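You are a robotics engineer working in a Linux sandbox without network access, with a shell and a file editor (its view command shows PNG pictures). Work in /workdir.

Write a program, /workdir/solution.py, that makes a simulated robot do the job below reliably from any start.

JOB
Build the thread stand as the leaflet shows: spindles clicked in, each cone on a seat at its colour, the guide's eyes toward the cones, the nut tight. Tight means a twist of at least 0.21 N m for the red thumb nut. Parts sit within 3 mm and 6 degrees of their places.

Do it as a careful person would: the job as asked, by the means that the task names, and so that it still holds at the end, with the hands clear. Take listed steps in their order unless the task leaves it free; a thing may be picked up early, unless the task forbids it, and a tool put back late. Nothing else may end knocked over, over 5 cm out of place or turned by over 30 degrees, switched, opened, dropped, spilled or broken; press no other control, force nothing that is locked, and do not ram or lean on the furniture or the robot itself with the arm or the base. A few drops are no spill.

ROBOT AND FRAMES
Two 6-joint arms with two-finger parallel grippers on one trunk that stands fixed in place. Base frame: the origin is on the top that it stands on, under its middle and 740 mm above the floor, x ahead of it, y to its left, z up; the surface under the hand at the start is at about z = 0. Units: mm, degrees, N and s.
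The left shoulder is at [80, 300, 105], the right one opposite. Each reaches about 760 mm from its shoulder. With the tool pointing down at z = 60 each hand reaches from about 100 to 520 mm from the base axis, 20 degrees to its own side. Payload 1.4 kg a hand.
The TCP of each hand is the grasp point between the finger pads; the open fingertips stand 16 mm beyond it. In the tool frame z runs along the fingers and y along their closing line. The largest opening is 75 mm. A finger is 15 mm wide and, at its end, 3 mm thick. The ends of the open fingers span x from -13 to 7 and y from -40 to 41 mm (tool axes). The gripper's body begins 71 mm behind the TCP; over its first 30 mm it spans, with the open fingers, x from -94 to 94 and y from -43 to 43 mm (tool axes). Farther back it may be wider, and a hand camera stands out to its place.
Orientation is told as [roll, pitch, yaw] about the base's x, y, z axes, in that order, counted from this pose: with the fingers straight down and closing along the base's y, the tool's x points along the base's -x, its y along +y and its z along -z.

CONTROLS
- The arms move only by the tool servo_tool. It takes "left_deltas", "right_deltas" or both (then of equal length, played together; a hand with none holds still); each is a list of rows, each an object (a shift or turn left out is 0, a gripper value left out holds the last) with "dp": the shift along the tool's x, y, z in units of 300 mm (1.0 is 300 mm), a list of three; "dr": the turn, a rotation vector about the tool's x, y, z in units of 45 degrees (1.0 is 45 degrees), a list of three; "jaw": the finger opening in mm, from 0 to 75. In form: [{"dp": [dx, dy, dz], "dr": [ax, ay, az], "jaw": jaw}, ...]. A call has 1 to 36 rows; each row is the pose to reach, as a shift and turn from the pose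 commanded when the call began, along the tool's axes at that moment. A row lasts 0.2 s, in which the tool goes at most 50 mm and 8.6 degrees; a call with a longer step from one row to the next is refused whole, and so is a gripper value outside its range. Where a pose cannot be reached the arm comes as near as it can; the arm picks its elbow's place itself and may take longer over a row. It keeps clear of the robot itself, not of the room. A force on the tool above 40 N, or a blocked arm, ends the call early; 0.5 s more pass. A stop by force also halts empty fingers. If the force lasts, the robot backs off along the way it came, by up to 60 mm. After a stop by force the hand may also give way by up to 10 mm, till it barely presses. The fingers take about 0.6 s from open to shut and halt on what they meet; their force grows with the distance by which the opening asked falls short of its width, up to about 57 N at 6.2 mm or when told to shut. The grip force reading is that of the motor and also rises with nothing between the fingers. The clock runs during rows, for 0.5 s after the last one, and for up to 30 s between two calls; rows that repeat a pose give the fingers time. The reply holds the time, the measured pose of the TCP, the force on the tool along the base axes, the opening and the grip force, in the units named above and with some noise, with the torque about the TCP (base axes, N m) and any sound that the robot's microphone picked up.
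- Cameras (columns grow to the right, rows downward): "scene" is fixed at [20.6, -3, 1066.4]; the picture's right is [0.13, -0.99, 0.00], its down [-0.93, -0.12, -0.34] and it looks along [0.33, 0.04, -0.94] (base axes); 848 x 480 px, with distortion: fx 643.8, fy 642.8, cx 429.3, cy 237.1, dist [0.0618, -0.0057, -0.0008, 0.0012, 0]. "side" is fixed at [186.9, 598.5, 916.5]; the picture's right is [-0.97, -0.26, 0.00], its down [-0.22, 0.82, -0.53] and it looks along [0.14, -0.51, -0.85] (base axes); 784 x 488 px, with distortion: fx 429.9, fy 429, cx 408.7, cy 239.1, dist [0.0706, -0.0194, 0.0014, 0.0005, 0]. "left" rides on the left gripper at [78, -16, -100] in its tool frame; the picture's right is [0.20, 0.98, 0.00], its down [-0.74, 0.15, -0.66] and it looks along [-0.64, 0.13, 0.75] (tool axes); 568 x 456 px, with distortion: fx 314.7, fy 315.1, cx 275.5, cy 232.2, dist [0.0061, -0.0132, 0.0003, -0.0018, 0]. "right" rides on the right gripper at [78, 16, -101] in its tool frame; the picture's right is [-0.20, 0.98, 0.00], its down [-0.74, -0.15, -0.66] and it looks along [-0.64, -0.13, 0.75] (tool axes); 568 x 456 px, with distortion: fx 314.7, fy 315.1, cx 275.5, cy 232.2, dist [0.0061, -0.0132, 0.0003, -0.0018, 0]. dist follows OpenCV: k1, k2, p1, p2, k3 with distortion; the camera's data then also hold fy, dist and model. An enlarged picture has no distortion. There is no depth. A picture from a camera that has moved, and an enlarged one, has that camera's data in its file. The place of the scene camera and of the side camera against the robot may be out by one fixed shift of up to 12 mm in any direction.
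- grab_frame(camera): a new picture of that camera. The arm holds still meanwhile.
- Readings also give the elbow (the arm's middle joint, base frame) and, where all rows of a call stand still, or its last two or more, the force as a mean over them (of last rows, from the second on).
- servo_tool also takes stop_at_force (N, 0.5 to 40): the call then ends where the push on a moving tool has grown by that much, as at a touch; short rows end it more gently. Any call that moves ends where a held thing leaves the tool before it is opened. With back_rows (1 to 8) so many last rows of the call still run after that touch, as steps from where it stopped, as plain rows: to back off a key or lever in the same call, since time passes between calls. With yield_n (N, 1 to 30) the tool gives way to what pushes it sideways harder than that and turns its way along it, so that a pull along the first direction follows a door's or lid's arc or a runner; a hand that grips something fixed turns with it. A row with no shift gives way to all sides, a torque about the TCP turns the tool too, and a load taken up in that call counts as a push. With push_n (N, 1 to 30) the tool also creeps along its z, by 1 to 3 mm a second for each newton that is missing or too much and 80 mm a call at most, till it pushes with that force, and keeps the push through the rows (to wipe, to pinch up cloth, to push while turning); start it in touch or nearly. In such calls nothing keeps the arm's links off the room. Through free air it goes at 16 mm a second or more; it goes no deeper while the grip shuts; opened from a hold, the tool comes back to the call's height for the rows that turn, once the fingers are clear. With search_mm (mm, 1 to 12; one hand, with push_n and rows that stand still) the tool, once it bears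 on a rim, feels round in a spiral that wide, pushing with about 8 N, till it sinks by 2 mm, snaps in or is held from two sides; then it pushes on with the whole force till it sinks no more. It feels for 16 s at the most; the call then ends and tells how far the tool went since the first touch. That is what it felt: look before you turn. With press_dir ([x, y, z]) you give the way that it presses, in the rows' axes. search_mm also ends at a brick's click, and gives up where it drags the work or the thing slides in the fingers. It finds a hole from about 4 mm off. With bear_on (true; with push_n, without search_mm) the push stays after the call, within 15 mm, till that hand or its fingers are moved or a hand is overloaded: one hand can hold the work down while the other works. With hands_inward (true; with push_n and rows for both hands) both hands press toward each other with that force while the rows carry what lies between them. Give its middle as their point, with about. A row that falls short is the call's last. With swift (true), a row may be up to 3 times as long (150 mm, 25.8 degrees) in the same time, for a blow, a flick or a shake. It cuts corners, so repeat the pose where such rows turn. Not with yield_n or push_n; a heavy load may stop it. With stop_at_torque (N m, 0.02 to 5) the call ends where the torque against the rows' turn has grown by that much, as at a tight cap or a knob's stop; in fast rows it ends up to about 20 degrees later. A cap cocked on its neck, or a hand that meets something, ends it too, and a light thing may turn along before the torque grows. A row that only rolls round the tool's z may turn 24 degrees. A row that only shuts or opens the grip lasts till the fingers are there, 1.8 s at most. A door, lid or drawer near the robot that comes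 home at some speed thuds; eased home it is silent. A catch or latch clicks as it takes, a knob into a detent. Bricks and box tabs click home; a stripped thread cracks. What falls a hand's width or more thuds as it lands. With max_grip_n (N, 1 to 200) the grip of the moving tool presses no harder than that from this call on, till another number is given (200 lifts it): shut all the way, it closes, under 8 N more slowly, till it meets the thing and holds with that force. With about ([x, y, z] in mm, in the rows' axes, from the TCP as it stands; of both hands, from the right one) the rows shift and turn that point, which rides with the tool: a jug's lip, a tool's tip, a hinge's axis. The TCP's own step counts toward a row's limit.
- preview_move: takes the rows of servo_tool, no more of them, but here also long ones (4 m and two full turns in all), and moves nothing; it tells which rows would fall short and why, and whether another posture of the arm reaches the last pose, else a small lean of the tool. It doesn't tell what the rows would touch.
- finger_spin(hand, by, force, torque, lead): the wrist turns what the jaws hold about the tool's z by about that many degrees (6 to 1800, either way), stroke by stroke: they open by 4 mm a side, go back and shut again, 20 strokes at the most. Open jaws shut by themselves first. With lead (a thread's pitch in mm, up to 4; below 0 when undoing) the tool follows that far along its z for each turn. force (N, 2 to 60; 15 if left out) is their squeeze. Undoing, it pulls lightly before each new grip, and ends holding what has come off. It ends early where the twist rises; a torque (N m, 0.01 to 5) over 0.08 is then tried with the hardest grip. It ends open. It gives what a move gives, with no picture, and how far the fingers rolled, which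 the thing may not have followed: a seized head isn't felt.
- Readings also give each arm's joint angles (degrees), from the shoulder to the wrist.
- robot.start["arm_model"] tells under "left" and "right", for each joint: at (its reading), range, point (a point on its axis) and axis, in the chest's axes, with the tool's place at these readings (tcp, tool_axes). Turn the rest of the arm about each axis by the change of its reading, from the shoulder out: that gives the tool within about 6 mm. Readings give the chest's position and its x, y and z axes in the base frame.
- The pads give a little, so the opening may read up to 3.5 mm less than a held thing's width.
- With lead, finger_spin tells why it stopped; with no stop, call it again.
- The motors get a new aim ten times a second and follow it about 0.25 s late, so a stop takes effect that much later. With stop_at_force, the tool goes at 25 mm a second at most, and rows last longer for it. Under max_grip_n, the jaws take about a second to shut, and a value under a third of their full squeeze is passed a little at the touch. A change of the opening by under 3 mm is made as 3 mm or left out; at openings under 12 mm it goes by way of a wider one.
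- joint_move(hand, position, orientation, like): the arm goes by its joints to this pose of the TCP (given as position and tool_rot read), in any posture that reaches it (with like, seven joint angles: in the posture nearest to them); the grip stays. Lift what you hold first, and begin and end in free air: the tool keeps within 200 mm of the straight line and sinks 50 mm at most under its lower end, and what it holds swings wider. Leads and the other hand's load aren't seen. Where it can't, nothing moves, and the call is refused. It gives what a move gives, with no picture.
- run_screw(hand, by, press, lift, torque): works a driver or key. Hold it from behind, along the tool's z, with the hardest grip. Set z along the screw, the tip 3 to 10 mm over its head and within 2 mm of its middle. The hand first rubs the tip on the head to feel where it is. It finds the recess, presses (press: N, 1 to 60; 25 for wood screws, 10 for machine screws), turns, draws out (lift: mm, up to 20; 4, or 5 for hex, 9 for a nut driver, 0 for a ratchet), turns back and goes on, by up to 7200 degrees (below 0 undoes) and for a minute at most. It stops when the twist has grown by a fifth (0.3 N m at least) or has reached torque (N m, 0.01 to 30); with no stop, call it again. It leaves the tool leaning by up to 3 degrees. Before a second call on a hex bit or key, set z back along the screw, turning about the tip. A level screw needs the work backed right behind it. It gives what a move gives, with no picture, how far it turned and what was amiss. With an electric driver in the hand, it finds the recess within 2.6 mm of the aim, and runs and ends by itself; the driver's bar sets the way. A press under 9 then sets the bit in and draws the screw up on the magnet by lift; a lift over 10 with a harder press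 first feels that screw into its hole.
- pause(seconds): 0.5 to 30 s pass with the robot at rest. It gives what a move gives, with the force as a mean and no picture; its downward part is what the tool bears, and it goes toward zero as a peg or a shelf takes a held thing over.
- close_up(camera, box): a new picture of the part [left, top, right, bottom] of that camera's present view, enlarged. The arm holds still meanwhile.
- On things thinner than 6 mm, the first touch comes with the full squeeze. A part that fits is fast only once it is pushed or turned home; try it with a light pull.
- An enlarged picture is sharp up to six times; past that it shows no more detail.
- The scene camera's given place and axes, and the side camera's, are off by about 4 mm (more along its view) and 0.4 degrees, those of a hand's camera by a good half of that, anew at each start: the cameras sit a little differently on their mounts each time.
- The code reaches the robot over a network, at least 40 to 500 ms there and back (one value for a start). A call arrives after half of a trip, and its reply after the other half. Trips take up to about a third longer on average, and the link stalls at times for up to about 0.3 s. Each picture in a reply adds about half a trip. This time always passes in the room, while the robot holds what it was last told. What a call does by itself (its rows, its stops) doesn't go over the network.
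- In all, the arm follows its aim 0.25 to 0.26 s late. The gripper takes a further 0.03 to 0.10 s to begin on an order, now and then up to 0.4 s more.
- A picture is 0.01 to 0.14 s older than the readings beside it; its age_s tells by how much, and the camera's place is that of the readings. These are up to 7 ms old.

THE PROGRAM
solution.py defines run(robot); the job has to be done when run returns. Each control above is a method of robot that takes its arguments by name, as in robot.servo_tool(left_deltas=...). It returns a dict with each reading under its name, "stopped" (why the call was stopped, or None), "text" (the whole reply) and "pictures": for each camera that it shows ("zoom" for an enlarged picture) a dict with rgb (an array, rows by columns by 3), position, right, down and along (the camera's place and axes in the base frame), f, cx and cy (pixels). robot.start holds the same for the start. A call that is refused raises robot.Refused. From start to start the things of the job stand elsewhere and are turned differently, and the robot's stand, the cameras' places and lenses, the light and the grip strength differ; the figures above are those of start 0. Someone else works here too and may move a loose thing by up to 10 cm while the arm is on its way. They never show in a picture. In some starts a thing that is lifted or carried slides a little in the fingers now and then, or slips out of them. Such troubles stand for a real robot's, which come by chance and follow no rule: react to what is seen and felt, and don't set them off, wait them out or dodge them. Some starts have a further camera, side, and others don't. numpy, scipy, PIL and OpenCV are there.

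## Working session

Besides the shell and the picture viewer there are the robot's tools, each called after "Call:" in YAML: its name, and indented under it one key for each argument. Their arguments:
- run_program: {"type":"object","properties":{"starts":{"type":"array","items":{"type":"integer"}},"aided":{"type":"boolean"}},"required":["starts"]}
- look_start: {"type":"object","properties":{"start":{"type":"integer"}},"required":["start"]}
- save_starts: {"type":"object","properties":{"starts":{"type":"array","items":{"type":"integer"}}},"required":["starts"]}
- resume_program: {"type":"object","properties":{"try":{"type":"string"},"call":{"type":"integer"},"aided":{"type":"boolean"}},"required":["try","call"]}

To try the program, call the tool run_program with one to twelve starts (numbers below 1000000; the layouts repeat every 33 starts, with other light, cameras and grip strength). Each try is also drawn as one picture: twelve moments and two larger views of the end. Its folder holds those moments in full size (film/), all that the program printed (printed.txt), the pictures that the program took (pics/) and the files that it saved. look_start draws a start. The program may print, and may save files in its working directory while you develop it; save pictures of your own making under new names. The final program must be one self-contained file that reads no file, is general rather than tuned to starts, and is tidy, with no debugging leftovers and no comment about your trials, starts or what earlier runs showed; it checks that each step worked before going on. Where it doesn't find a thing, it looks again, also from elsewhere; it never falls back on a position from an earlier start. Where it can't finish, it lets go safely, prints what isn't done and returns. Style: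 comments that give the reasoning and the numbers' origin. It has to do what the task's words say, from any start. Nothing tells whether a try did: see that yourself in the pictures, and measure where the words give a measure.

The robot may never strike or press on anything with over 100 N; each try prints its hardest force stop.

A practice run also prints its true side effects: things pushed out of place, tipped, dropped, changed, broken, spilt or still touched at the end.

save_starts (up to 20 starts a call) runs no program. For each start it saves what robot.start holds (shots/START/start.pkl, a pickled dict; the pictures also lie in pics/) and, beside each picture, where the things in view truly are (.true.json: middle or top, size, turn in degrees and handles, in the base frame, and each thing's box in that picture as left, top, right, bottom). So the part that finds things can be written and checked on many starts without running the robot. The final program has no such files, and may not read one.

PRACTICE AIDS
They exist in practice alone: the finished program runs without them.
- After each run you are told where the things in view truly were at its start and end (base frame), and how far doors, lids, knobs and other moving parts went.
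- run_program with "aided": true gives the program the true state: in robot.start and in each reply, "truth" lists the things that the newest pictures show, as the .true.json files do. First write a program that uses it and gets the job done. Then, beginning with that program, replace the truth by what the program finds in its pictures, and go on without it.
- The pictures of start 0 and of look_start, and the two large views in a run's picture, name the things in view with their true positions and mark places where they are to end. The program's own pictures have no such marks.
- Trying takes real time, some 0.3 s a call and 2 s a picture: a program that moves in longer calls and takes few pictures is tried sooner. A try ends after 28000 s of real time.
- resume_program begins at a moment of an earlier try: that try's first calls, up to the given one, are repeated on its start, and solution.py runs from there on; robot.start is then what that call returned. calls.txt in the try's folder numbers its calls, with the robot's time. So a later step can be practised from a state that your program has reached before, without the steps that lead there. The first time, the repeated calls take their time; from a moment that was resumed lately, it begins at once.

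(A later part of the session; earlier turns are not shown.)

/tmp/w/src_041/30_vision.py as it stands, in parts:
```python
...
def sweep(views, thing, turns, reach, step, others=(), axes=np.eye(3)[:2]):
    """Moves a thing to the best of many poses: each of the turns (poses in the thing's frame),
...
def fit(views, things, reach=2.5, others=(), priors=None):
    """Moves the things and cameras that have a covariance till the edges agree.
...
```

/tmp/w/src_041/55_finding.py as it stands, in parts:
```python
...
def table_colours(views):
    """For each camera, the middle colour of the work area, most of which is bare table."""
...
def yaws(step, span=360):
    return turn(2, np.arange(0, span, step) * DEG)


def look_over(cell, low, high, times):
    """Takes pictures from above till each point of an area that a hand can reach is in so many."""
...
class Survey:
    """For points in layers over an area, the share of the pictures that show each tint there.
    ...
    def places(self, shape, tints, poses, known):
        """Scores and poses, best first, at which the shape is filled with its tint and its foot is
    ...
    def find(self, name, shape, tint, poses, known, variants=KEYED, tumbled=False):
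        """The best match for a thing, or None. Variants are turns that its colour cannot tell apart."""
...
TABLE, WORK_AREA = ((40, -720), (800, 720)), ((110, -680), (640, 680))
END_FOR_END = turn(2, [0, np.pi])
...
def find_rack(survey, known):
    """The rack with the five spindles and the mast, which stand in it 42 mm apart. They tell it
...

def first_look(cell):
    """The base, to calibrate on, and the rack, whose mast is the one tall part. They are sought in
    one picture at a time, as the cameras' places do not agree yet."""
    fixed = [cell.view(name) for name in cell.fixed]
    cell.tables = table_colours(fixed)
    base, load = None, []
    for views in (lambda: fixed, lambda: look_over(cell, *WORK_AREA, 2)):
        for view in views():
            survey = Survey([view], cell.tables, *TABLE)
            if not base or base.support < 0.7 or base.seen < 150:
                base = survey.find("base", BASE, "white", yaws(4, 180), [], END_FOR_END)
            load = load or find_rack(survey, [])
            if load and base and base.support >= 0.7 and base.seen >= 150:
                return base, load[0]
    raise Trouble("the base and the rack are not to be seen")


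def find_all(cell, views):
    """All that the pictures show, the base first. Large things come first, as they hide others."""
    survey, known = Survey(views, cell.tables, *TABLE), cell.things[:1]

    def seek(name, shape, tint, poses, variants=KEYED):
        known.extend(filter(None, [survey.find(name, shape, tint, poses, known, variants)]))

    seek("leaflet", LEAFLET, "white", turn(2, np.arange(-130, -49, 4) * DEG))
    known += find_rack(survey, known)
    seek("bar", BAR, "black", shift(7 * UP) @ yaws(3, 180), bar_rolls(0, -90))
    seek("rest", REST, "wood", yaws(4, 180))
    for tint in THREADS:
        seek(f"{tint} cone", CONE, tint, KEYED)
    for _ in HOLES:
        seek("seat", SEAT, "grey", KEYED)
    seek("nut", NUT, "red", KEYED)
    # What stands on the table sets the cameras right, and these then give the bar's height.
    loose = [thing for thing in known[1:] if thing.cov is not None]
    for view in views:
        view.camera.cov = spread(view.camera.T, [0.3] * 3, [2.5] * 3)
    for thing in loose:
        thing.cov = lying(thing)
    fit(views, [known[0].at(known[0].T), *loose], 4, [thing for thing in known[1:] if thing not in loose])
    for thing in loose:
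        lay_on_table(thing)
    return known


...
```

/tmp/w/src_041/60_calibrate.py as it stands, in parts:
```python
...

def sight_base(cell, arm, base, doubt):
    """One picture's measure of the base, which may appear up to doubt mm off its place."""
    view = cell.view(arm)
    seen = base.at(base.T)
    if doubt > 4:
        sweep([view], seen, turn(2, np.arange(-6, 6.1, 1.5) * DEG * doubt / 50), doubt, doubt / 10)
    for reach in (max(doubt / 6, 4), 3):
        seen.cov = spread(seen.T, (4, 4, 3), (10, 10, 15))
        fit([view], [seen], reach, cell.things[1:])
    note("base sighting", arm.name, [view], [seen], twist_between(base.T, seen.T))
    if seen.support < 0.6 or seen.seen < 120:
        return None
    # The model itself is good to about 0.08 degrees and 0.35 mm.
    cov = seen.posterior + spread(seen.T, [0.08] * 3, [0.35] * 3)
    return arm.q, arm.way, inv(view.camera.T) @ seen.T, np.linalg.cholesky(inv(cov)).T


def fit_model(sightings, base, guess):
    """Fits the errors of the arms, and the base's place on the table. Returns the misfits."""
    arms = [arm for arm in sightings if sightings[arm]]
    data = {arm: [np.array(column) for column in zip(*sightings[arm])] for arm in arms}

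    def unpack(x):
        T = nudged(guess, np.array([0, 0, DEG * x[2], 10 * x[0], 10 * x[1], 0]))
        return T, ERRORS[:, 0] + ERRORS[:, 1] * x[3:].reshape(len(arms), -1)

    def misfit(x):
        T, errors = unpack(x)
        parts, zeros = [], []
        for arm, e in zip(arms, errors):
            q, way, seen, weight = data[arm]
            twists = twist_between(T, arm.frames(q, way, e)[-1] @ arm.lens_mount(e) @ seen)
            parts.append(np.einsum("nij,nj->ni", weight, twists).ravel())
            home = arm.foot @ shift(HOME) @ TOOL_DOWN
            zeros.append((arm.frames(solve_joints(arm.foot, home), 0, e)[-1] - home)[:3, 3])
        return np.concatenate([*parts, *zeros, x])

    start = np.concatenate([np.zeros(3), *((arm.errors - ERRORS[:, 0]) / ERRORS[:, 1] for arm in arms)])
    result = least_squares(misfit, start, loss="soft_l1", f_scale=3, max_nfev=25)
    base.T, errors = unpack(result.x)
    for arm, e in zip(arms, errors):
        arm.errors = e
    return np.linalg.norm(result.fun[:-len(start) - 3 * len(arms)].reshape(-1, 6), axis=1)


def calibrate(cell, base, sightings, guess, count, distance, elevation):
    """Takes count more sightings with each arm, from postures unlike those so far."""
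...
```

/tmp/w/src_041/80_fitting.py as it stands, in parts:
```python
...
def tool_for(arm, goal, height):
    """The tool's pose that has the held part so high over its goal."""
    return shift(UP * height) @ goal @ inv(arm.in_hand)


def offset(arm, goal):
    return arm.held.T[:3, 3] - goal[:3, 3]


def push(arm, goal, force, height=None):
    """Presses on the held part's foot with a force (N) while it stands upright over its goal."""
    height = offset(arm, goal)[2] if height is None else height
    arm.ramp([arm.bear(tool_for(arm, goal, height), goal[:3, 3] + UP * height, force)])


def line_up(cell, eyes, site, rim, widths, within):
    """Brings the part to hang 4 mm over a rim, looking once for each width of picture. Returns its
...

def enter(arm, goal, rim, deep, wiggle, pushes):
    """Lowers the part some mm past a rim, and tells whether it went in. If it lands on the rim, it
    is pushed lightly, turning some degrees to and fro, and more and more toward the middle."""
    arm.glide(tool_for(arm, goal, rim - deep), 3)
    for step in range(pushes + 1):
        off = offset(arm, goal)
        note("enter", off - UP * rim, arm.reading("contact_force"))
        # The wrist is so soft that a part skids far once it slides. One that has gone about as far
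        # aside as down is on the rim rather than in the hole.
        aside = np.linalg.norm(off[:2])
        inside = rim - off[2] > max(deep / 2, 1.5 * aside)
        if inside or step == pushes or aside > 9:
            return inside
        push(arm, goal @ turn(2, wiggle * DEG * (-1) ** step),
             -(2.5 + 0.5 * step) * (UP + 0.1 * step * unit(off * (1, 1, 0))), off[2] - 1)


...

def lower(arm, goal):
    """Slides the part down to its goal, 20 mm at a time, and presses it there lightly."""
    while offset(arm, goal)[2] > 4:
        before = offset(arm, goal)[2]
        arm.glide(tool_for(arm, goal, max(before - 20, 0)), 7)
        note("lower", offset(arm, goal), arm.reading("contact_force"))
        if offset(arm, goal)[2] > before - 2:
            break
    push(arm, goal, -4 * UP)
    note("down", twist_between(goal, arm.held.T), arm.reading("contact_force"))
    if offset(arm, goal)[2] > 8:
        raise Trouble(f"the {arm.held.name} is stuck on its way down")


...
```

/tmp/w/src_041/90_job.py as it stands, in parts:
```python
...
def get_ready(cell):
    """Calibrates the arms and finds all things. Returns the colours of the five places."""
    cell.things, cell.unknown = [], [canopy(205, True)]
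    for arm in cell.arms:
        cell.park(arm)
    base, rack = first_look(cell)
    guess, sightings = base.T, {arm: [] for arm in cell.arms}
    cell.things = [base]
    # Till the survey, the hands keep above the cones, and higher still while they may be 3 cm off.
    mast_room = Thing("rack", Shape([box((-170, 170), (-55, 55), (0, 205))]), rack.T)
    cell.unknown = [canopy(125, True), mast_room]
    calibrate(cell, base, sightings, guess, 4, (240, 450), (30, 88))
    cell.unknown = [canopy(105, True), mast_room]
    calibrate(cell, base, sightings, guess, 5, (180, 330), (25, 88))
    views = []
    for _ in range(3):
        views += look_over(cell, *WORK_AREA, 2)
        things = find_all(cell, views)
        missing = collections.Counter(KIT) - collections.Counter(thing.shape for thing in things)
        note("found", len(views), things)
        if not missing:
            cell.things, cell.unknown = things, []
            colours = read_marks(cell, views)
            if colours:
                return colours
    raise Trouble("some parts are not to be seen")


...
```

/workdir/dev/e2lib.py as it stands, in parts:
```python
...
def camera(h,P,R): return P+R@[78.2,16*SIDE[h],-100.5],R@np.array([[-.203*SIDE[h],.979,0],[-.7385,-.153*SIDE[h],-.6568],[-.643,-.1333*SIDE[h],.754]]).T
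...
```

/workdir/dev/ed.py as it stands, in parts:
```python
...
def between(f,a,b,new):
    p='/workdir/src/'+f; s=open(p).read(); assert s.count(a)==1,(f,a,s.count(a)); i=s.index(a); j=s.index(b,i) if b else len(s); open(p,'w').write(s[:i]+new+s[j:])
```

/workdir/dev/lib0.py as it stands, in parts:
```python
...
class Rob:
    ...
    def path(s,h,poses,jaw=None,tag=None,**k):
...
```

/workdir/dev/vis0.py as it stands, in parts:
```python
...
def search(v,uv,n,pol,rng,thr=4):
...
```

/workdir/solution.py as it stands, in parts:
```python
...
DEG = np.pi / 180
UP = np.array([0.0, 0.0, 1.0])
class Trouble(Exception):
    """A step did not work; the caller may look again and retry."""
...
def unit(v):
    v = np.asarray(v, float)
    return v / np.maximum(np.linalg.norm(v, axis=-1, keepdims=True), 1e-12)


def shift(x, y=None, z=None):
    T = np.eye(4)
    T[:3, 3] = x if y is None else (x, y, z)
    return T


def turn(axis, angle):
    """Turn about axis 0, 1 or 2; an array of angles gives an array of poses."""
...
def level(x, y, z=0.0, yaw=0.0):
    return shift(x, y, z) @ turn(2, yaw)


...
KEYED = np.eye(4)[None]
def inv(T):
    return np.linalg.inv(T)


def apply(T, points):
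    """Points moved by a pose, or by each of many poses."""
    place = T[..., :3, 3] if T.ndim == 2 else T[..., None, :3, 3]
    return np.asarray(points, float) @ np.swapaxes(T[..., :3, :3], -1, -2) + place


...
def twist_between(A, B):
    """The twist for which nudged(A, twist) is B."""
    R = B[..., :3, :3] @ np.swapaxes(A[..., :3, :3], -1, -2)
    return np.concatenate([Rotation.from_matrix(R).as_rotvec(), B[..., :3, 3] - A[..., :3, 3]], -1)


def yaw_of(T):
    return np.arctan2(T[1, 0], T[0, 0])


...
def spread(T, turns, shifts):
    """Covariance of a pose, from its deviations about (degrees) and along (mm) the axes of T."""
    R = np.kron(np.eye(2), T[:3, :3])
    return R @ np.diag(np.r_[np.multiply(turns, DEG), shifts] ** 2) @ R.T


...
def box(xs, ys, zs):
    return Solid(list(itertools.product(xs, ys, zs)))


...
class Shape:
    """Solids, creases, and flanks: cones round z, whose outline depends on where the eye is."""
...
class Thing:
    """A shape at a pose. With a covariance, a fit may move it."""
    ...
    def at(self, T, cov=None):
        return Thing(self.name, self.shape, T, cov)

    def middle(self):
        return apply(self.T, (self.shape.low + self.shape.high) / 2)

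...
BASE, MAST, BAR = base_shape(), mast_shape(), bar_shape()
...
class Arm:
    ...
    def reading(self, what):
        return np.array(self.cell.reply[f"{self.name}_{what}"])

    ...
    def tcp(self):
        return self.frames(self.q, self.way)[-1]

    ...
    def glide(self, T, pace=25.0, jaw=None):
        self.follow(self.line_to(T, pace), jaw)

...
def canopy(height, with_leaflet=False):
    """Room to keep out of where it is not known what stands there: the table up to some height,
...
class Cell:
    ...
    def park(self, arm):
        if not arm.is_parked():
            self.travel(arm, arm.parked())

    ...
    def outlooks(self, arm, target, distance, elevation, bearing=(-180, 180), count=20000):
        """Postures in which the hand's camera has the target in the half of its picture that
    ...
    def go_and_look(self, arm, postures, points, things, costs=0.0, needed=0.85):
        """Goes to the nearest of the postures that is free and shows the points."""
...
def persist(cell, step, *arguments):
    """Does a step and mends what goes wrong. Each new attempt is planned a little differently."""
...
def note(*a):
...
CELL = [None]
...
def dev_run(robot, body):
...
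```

View /tmp/w/m.png

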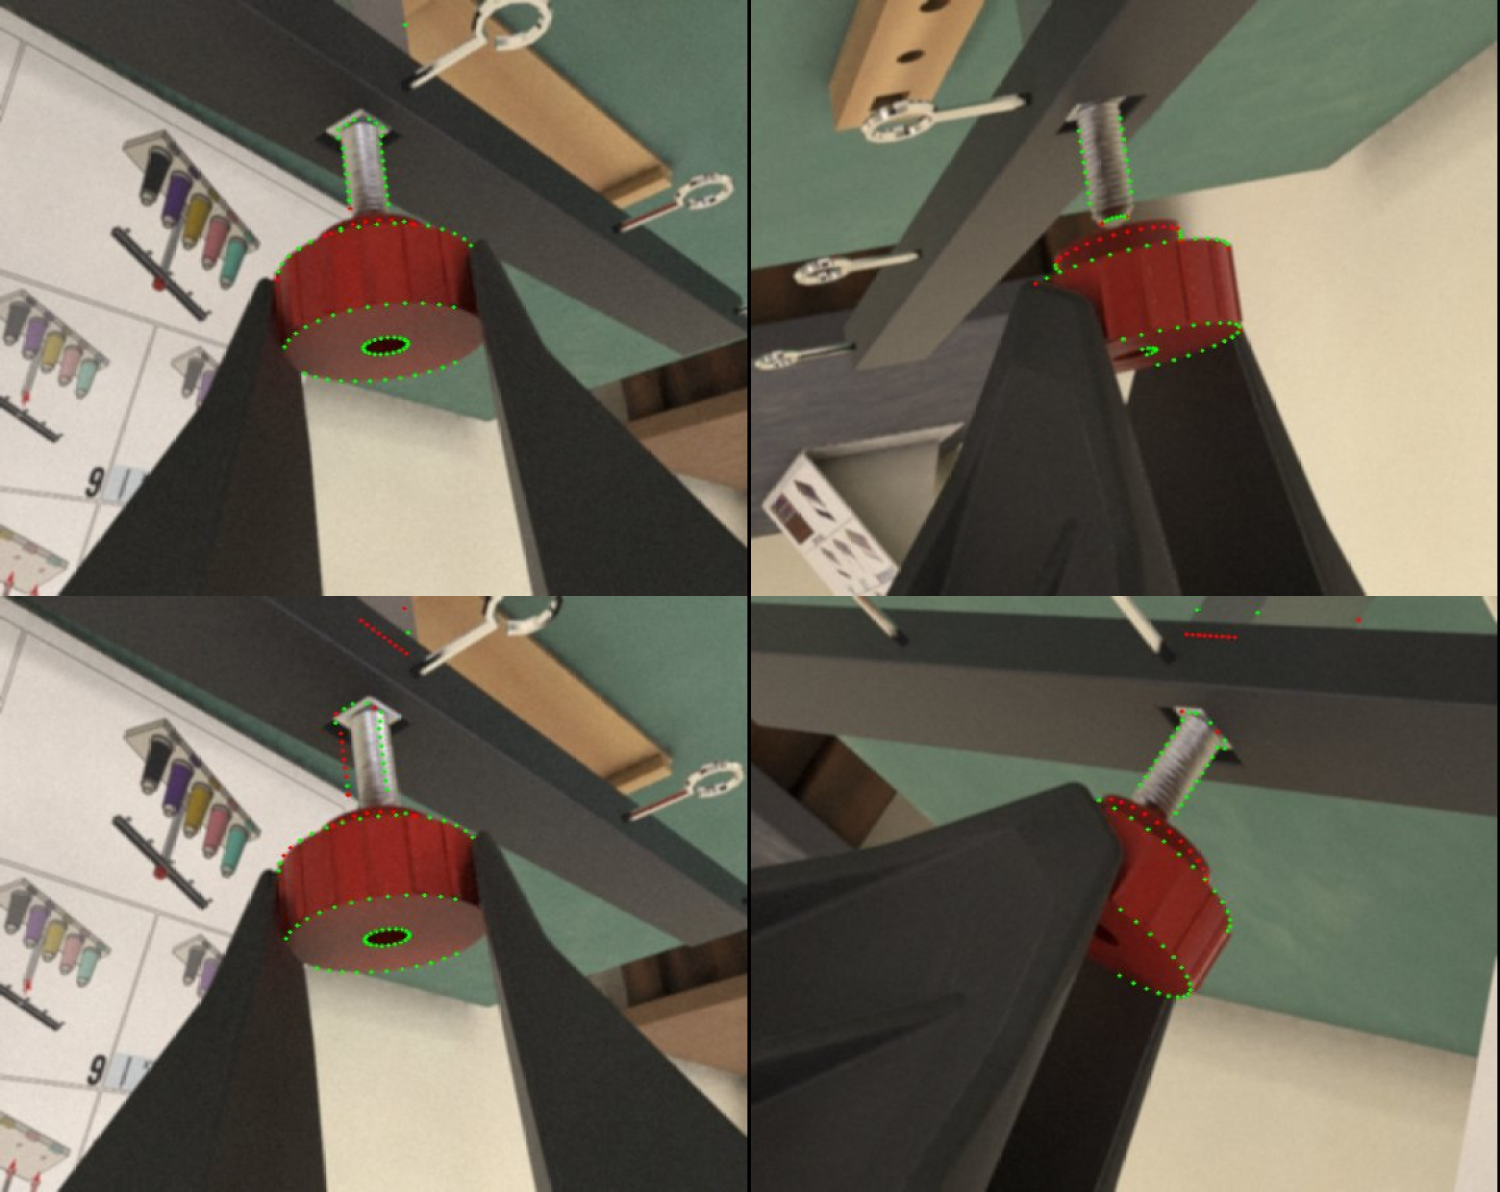

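```bash
cd /workdir; python3 - <<'E'
import glob,re,collections
stat=collections.defaultdict(collections.Counter)
for f in sorted(glob.glob('runs/03[4-8]_*/notes.txt')+glob.glob('runs/041_*/notes.txt')):
    part=None; seq=[]; tries=0
    for l in open(f):
        m=re.match(r'\[\d+\] (\w+)',l)
        if not m: continue
        k=m.group(1)
        if k=='enter': seq.append([float(x) for x in l.split('[')[2].split(']')[0].split()]); continue
        if seq:
            ok=seq[-1][2]<-2.5 and -seq[-1][2]>1.5*(seq[-1][0]**2+seq[-1][1]**2)**.5
            stat[part][(f'try{tries}','in' if ok else 'miss',len(seq)-1)]+=1; seq=[]; tries=0 if ok else tries+1
        if k=='PLAN': tries=0
        if k=='work': part=re.search(r'<([a-z ]+) \[',l).group(1).split()[-1]
for p,v in stat.items(): print(p,sorted(v.items()))
E
```

```text
spindle [(('try0', 'in', 0), 164), (('try0', 'in', 1), 13), (('try0', 'miss', 3), 9), (('try1', 'in', 0), 9)]
seat [(('try0', 'in', 0), 174), (('try0', 'in', 1), 2)]
cone [(('try0', 'in', 0), 170)]
mast [(('try0', 'in', 0), 27), (('try0', 'in', 2), 1), (('try0', 'miss', 0), 1), (('try0', 'miss', 1), 1), (('try0', 'miss', 3), 6), (('try1', 'in', 0), 4), (('try1', 'miss', 3), 2), (('try2', 'in', 0), 2)]
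bar [(('try0', 'in', 0), 61), (('try0', 'in', 1), 1), (('try0', 'in', 2), 1), (('try0', 'miss', 3), 3), (('try1', 'in', 0), 2), (('try1', 'miss', 3), 1), (('try2', 'miss', 6), 1)]
nut [(('try0', 'in', 0), 30), (('try0', 'in', 1), 1), (('try0', 'in', 2), 1), (('try0', 'miss', 3), 2), (('try1', 'in', 0), 1), (('try1', 'miss', 3), 1), (('try2', 'miss', 6), 1), (('try3', 'miss', 6), 1)]
```

```bash
cd /workdir; python3 - <<'E'
import sys; sys.path.insert(0,'dev')
from ed import *
between('80_fitting.py',"def enter(arm","def lower(",'''def enter(arm, goal, rim, deep, wiggle):
    """Lowers the part some mm past a rim, and tells whether it went in. If it lands on the rim, it
    is pushed lightly, turning some degrees to and fro, and the second time toward the middle."""
    arm.glide(tool_for(arm, goal, rim - deep), 3)
    for step in range(3):
        off = offset(arm, goal)
        note("enter", off - UP * rim, arm.reading("contact_force"))
        # The wrist is so soft that a part skids far once it slides. One that has gone about as far
        # aside as down is on the rim rather than in the hole.
        aside = np.linalg.norm(off[:2])
        inside = rim - off[2] > max(deep / 2, 1.5 * aside)
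        if inside or step == 2 or aside > 9:
            return inside
        push(arm, goal @ turn(2, wiggle * DEG * (-1) ** step),
             -(2.5 + 0.5 * step) * (UP + 0.1 * step * unit(off * (1, 1, 0))), off[2] - 1)


def thread_in(cell, eyes, site, rim, deep, wiggle=0.0, widths=(150, 90), within=0.5):
    """Takes the part past a rim and returns its goal. Where it misses, it is lifted and lined up
    anew. Friction may lead it astray alike each time, so the later aims lie 1 mm to three sides."""
    for aside in [KEYED[0], KEYED[0], *(shift(T[:3, 0]) for T in yaws(120))]:
        goal = line_up(cell, eyes, site._replace(pose=site.pose @ aside), rim, widths, within)
        if enter(eyes[0], goal, rim, deep, wiggle):
            return goal @ inv(aside)
        eyes[0].glide(shift(11 * UP) @ eyes[0].tcp(), 6)
    raise Trouble(f"the {eyes[0].held.name} does not go in")


''')
between('55_finding.py',"def first_look(cell):","def find_all(",'')
between('60_calibrate.py',"def sight_base(cell","def fit_model(",'''def fit_base(view, base, doubt):
    """The base as one picture shows it, which may be up to doubt mm off its place."""
    seen = base.at(base.T)
    if doubt > 4:
        sweep([view], seen, turn(2, np.arange(-6, 6.1, 1.5) * DEG * doubt / 50), doubt, doubt / 10)
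    for reach in (max(doubt / 6, 4), 3):
        seen.cov = spread(seen.T, (4, 4, 3), (10, 10, 15))
        fit([view], [seen], reach)
    note("base sighting", view.camera.name, [view], [seen], twist_between(base.T, seen.T))
    return seen


def find_base(cell, fixed):
    """The cameras' places do not agree yet, so the base is placed by one picture alone. Where an
    arm hides it from the fixed cameras, a hand looks closely at whatever has its colour."""
    for view in fixed:
        base = Survey([view], cell.tables, *TABLE).find("base", BASE, "white", yaws(4, 180), [], END_FOR_END)
        if base and base.support >= 0.7 and base.seen >= 150:
            return base
    survey = Survey(look_over(cell, *WORK_AREA, 2), cell.tables, *TABLE)
    for _, T in survey.places(BASE, "white", yaws(4, 180), [])[:3]:
        arm = min(cell.arms, key=lambda arm: np.linalg.norm((T - arm.foot)[:3, 3]))
        cell.go_and_look(arm, cell.outlooks(arm, T[:3, 3], (300, 500), (45, 88)), apply(T, BASE.creases[::8, :3]), [])
        view = cell.view(arm)
        cell.park(arm)
        seen = max((fit_base(view, Thing("base", BASE, T @ end), 50) for end in END_FOR_END), key=lambda seen: seen.seen)
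        if seen.support >= 0.7 and seen.seen >= 150:
            return seen.at(level(*seen.T[:2, 3], 0, yaw_of(seen.T)))
    raise Trouble("the base is not to be seen")


def mast_room(cell, *groups):
    """Room to keep out of round the rack, whose mast is the one tall part, as the first of some
    groups of pictures shows it: a list of one thing or none."""
    for views in groups:
        for rack in find_rack(Survey(views, cell.tables, *TABLE), [])[:1]:
            return [Thing("rack", Shape([box((-170, 170), (-55, 55), (0, 205))]), rack.T)]
    return []


def sight_base(cell, arm, base, doubt):
    """A posture, the base's pose in the camera's frame, and that measure's weight; or None."""
    view = cell.view(arm)
    seen = fit_base(view, base, doubt)
    if seen.support < 0.6 or seen.seen < 120:
        return None
    # The model itself is good to about 0.08 degrees and 0.35 mm.
    cov = seen.posterior + spread(seen.T, [0.08] * 3, [0.35] * 3)
    return arm.q, arm.way, inv(view.camera.T) @ seen.T, np.linalg.cholesky(inv(cov)).T


''')
between('90_job.py',"    base, rack = first_look(cell)","    calibrate(cell, base, sightings, guess, 5",'''    fixed = [cell.view(name) for name in cell.fixed]
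    cell.tables = table_colours(fixed)
    base = find_base(cell, fixed)
    cell.things, guess, sightings = [base], base.T, {arm: [] for arm in cell.arms}
    # Till the survey, the hands keep above the cones, and higher still while they may be 3 cm off.
    # As long as the mast's place is not known, they keep above its top.
    mast = mast_room(cell, *([view] for view in fixed))
    cell.unknown = [canopy(125 if mast else 205, True), *mast]
    calibrate(cell, base, sightings, guess, 4, (240, 450), (30, 88))
    mast = mast or mast_room(cell, look_over(cell, *WORK_AREA, 2))
    if not mast:
        raise Trouble("the rack is not to be seen")
    cell.unknown = [canopy(105, True), *mast]
''')
E
sed -n '/^def fit(/,/^def sweep/p' src/30_vision.py | head -20; grep -n "first_look" dev/*.py | cut -c1-100
cat > dev/x20.py <<'E'
def body(robot):
    cell = CELL[0] = Cell(robot); DRAW[0] = False
    _fb, _mr = find_base, mast_room
    globals()['find_base'] = lambda cell, fixed: _fb(cell, [])
    globals()['mast_room'] = lambda cell, *groups: _mr(cell, *groups) if len(groups[0]) > 1 else []
    persist(cell, rise_from_start); print(persist(cell, get_ready))
    for t in cell.things:
        if t.name in ('base', 'mast', 'bar', 'teal cone'): print(t.name, t.middle().round(1), round(yaw_of(t.T) / DEG, 1), end='; ')
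def run(robot): dev_run(robot, body)
E
python3 dev/build.py dev/xlib.py dev/x20.py; python3 -m pyflakes solution.py 2>/dev/null | head
```

```text
def fit(views, things, reach=2.5, others=(), priors=None):
    """Moves the things and cameras that have a covariance till the edges agree.

    reach is how far off (mm) they may be at first. priors gives the poses that the covariances
    refer to, where these differ from the present ones. Each thing is told how many of its samples
    are showing, how many of these are seen on an edge, and that share, its support. All that may
    move get a posterior."""
    free = [t for t in dict.fromkeys([*things, *(v.camera for v in views)]) if t.cov is not None]
    slot = {t: slice(6 * i, 6 * i + 6) for i, t in enumerate(free)}
    prior = {t: (priors or {}).get(t, t.T) for t in free}
    size = 6 * len(free) + len(views)
    bloom = np.zeros(len(views))  # a camera's blur widens bright things by a part of a pixel
    for share in (1, 0.7, 0.45, 0.3, 0.15, 0):
        matches = []
        for k, view in enumerate(views):
            for thing in things:
                points, pixels, normals, colours = view.outline(thing, [*things, *others])
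                if len(points):
                    scale = view.scale(points.mean(0))
                    span = max(share * reach * scale, 1.5 + 0.15 * scale)
dev/x19.py:14:    base, rack = first_look(cell)
```

Call:
run_program:
  starts: [98,41,43]

```text
start 98: the program ran to its end; ended at 468 s after 187 calls; force stops 0; side effects: none; picture: runs/042_start98/film.png
truly, at the start (base frame, mm): thread stand base middle [246.0, -5.0, 20.0], turned 97.0 degrees; grey cone seat middle [160.0, -270.0, 17.0], turned 147.0 degrees; teal thread cone middle [318.0, 427.0, 50.0], turned 26.0 degrees; grey cone seat middle [272.0, -344.0, 17.0], turned 60.0 degrees; pink thread cone middle [372.0, 233.0, 50.0], turned 121.0 degrees; grey cone seat middle [255.0, -447.0, 17.0], turned 67.0 degrees; yellow thread cone middle [76.0, 151.0, 50.0], turned -110.0 degrees; grey cone seat middle [414.0, -257.0, 17.0], turned -148.0 degrees; purple thread cone middle [405.0, 372.0, 50.0], turned 13.0 degrees; grey cone seat middle [397.0, -390.0, 17.0], turned 87.0 degrees; black thread cone middle [213.0, 304.0, 50.0], turned -149.0 degrees; square mast middle [485.0, -415.0, 104.0], turned -90.0 degrees; thread guide bar middle [495.0, 275.0, 20.0], turned 88.0 degrees; steel spindle middle [485.0, -205.0, 57.0], turned 90.0 degrees; steel spindle middle [485.0, -247.0, 57.0], turned 90.0 degrees; steel spindle middle [485.0, -289.0, 57.0], turned 90.0 degrees
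truly, at the end (base frame, mm): thread stand base middle [246.0, -5.0, 20.0], turned 97.0 degrees; grey cone seat middle [160.0, -270.0, 17.0], turned 147.0 degrees; teal thread cone middle [318.0, 427.0, 50.0], turned 26.0 degrees; grey cone seat middle [272.0, -344.0, 17.0], turned 60.0 degrees; pink thread cone middle [372.0, 233.0, 50.0], turned 121.0 degrees; grey cone seat middle [255.0, -447.0, 17.0], turned 67.0 degrees; yellow thread cone middle [76.0, 151.0, 50.0], turned -110.0 degrees; grey cone seat middle [414.0, -257.0, 17.0], turned -148.0 degrees; purple thread cone middle [405.0, 372.0, 50.0], turned 13.0 degrees; grey cone seat middle [397.0, -390.0, 17.0], turned 87.0 degrees; black thread cone middle [213.0, 304.0, 50.0], turned -149.0 degrees; square mast middle [485.0, -415.0, 104.0], turned -90.0 degrees; thread guide bar middle [495.0, 275.0, 20.0], turned 88.0 degrees; steel spindle middle [485.0, -205.0, 57.0], turned 90.0 degrees; steel spindle middle [485.0, -247.0, 57.0], turned 90.0 degrees; steel spindle middle [485.0, -289.0, 57.0], turned 90.0 degrees
['teal', 'pink', 'yellow', 'purple', 'black']
base [245.   -5.2  20. ] 97.3; mast [ 486.4 -416.1  103.5] -89.5; bar [494.5 274.5  19.9] 88.4; teal cone [317.7 426.8  50.5] 2.1; calls 187 clock 468 real 432 cpu 114

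start 41: the program ran to its end; ended at 385 s after 165 calls; force stops 0; side effects: none; picture: runs/042_start41/film.png
truly, at the start (base frame, mm): thread stand base middle [309.0, -226.0, 20.0], turned 178.0 degrees; grey cone seat middle [276.0, -381.0, 17.0], turned 1.0 degrees; teal thread cone middle [114.0, 79.0, 50.0], turned 49.0 degrees; grey cone seat middle [215.0, -505.0, 17.0], turned 111.0 degrees; pink thread cone middle [378.0, 90.0, 50.0], turned 87.0 degrees; grey cone seat middle [303.0, -604.0, 17.0], turned -74.0 degrees; yellow thread cone middle [288.0, 10.0, 50.0], turned 146.0 degrees; grey cone seat middle [192.0, -411.0, 17.0], turned -160.0 degrees; purple thread cone middle [354.0, 170.0, 50.0], turned 104.0 degrees; grey cone seat middle [328.0, -481.0, 17.0], turned -103.0 degrees; black thread cone middle [198.0, 93.0, 50.0], turned -104.0 degrees; square mast middle [485.0, -615.0, 104.0], turned -90.0 degrees; thread guide bar middle [395.0, 337.0, 6.0], turned -179.0 degrees; steel spindle middle [485.0, -405.0, 57.0], turned 90.0 degrees; steel spindle middle [485.0, -447.0, 57.0], turned 90.0 degrees; steel spindle middle [485.0, -489.0, 57.0], turned 90.0 degrees
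truly, at the end (base frame, mm): thread stand base middle [309.0, -226.0, 20.0], turned 178.0 degrees; grey cone seat middle [276.0, -381.0, 17.0], turned 1.0 degrees; teal thread cone middle [114.0, 79.0, 50.0], turned 49.0 degrees; grey cone seat middle [215.0, -505.0, 17.0], turned 111.0 degrees; pink thread cone middle [378.0, 90.0, 50.0], turned 87.0 degrees; grey cone seat middle [303.0, -604.0, 17.0], turned -74.0 degrees; yellow thread cone middle [288.0, 10.0, 50.0], turned 146.0 degrees; grey cone seat middle [192.0, -411.0, 17.0], turned -160.0 degrees; purple thread cone middle [354.0, 170.0, 50.0], turned 104.0 degrees; grey cone seat middle [328.0, -481.0, 17.0], turned -103.0 degrees; black thread cone middle [198.0, 93.0, 50.0], turned -104.0 degrees; square mast middle [485.0, -615.0, 104.0], turned -90.0 degrees; thread guide bar middle [395.0, 337.0, 6.0], turned -179.0 degrees; steel spindle middle [485.0, -405.0, 57.0], turned 90.0 degrees; steel spindle middle [485.0, -447.0, 57.0], turned 90.0 degrees; steel spindle middle [485.0, -489.0, 57.0], turned 90.0 degrees
['teal', 'pink', 'yellow', 'purple', 'black']
base [ 309.4 -226.    20. ] 177.8; mast [ 486.3 -617.1  103.6] -90.0; bar [395.5 337.3   6.1] -178.5; teal cone [114.7  78.4  50.2] 5.6; calls 165 clock 385 real 382 cpu 113

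start 43: the program ran to its end; ended at 430 s after 165 calls; force stops 0; side effects: none; picture: runs/042_start43/film.png
truly, at the start (base frame, mm): thread stand base middle [246.0, 100.0, 20.0], turned 4.0 degrees; grey cone seat middle [305.0, -143.0, 17.0], turned 67.0 degrees; teal thread cone middle [186.0, 454.0, 50.0], turned 7.0 degrees; grey cone seat middle [269.0, -240.0, 17.0], turned 160.0 degrees; pink thread cone middle [347.0, 243.0, 50.0], turned 61.0 degrees; grey cone seat middle [141.0, -366.0, 17.0], turned -11.0 degrees; yellow thread cone middle [243.0, 290.0, 50.0], turned 10.0 degrees; grey cone seat middle [392.0, -87.0, 17.0], turned -96.0 degrees; purple thread cone middle [370.0, 366.0, 50.0], turned 148.0 degrees; grey cone seat middle [409.0, -236.0, 17.0], turned 118.0 degrees; black thread cone middle [308.0, 483.0, 50.0], turned 82.0 degrees; square mast middle [485.0, -315.0, 104.0], turned -90.0 degrees; thread guide bar middle [511.0, 431.0, 19.0], turned 97.0 degrees; steel spindle middle [485.0, -105.0, 57.0], turned 90.0 degrees; steel spindle middle [485.0, -147.0, 57.0], turned 90.0 degrees; steel spindle middle [485.0, -189.0, 57.0], turned 90.0 degrees
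truly, at the end (base frame, mm): thread stand base middle [246.0, 100.0, 20.0], turned 4.0 degrees; grey cone seat middle [305.0, -143.0, 17.0], turned 67.0 degrees; teal thread cone middle [186.0, 454.0, 50.0], turned 7.0 degrees; grey cone seat middle [269.0, -240.0, 17.0], turned 160.0 degrees; pink thread cone middle [347.0, 243.0, 50.0], turned 61.0 degrees; grey cone seat middle [141.0, -366.0, 17.0], turned -11.0 degrees; yellow thread cone middle [243.0, 290.0, 50.0], turned 10.0 degrees; grey cone seat middle [392.0, -87.0, 17.0], turned -96.0 degrees; purple thread cone middle [370.0, 366.0, 50.0], turned 148.0 degrees; grey cone seat middle [409.0, -236.0, 17.0], turned 118.0 degrees; black thread cone middle [308.0, 483.0, 50.0], turned 82.0 degrees; square mast middle [485.0, -315.0, 104.0], turned -90.0 degrees; thread guide bar middle [511.0, 431.0, 19.0], turned 97.0 degrees; steel spindle middle [485.0, -105.0, 57.0], turned 90.0 degrees; steel spindle middle [485.0, -147.0, 57.0], turned 90.0 degrees; steel spindle middle [485.0, -189.0, 57.0], turned 90.0 degrees
['teal', 'pink', 'yellow', 'purple', 'black']
base [245.   98.9  20. ] 4.0; mast [ 486.5 -313.1  103.6] -89.9; bar [509.8 430.6  18.9] 97.4; teal cone [184.7 452.5  50.1] 8.6; calls 165 clock 430 real 414 cpu 118
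```

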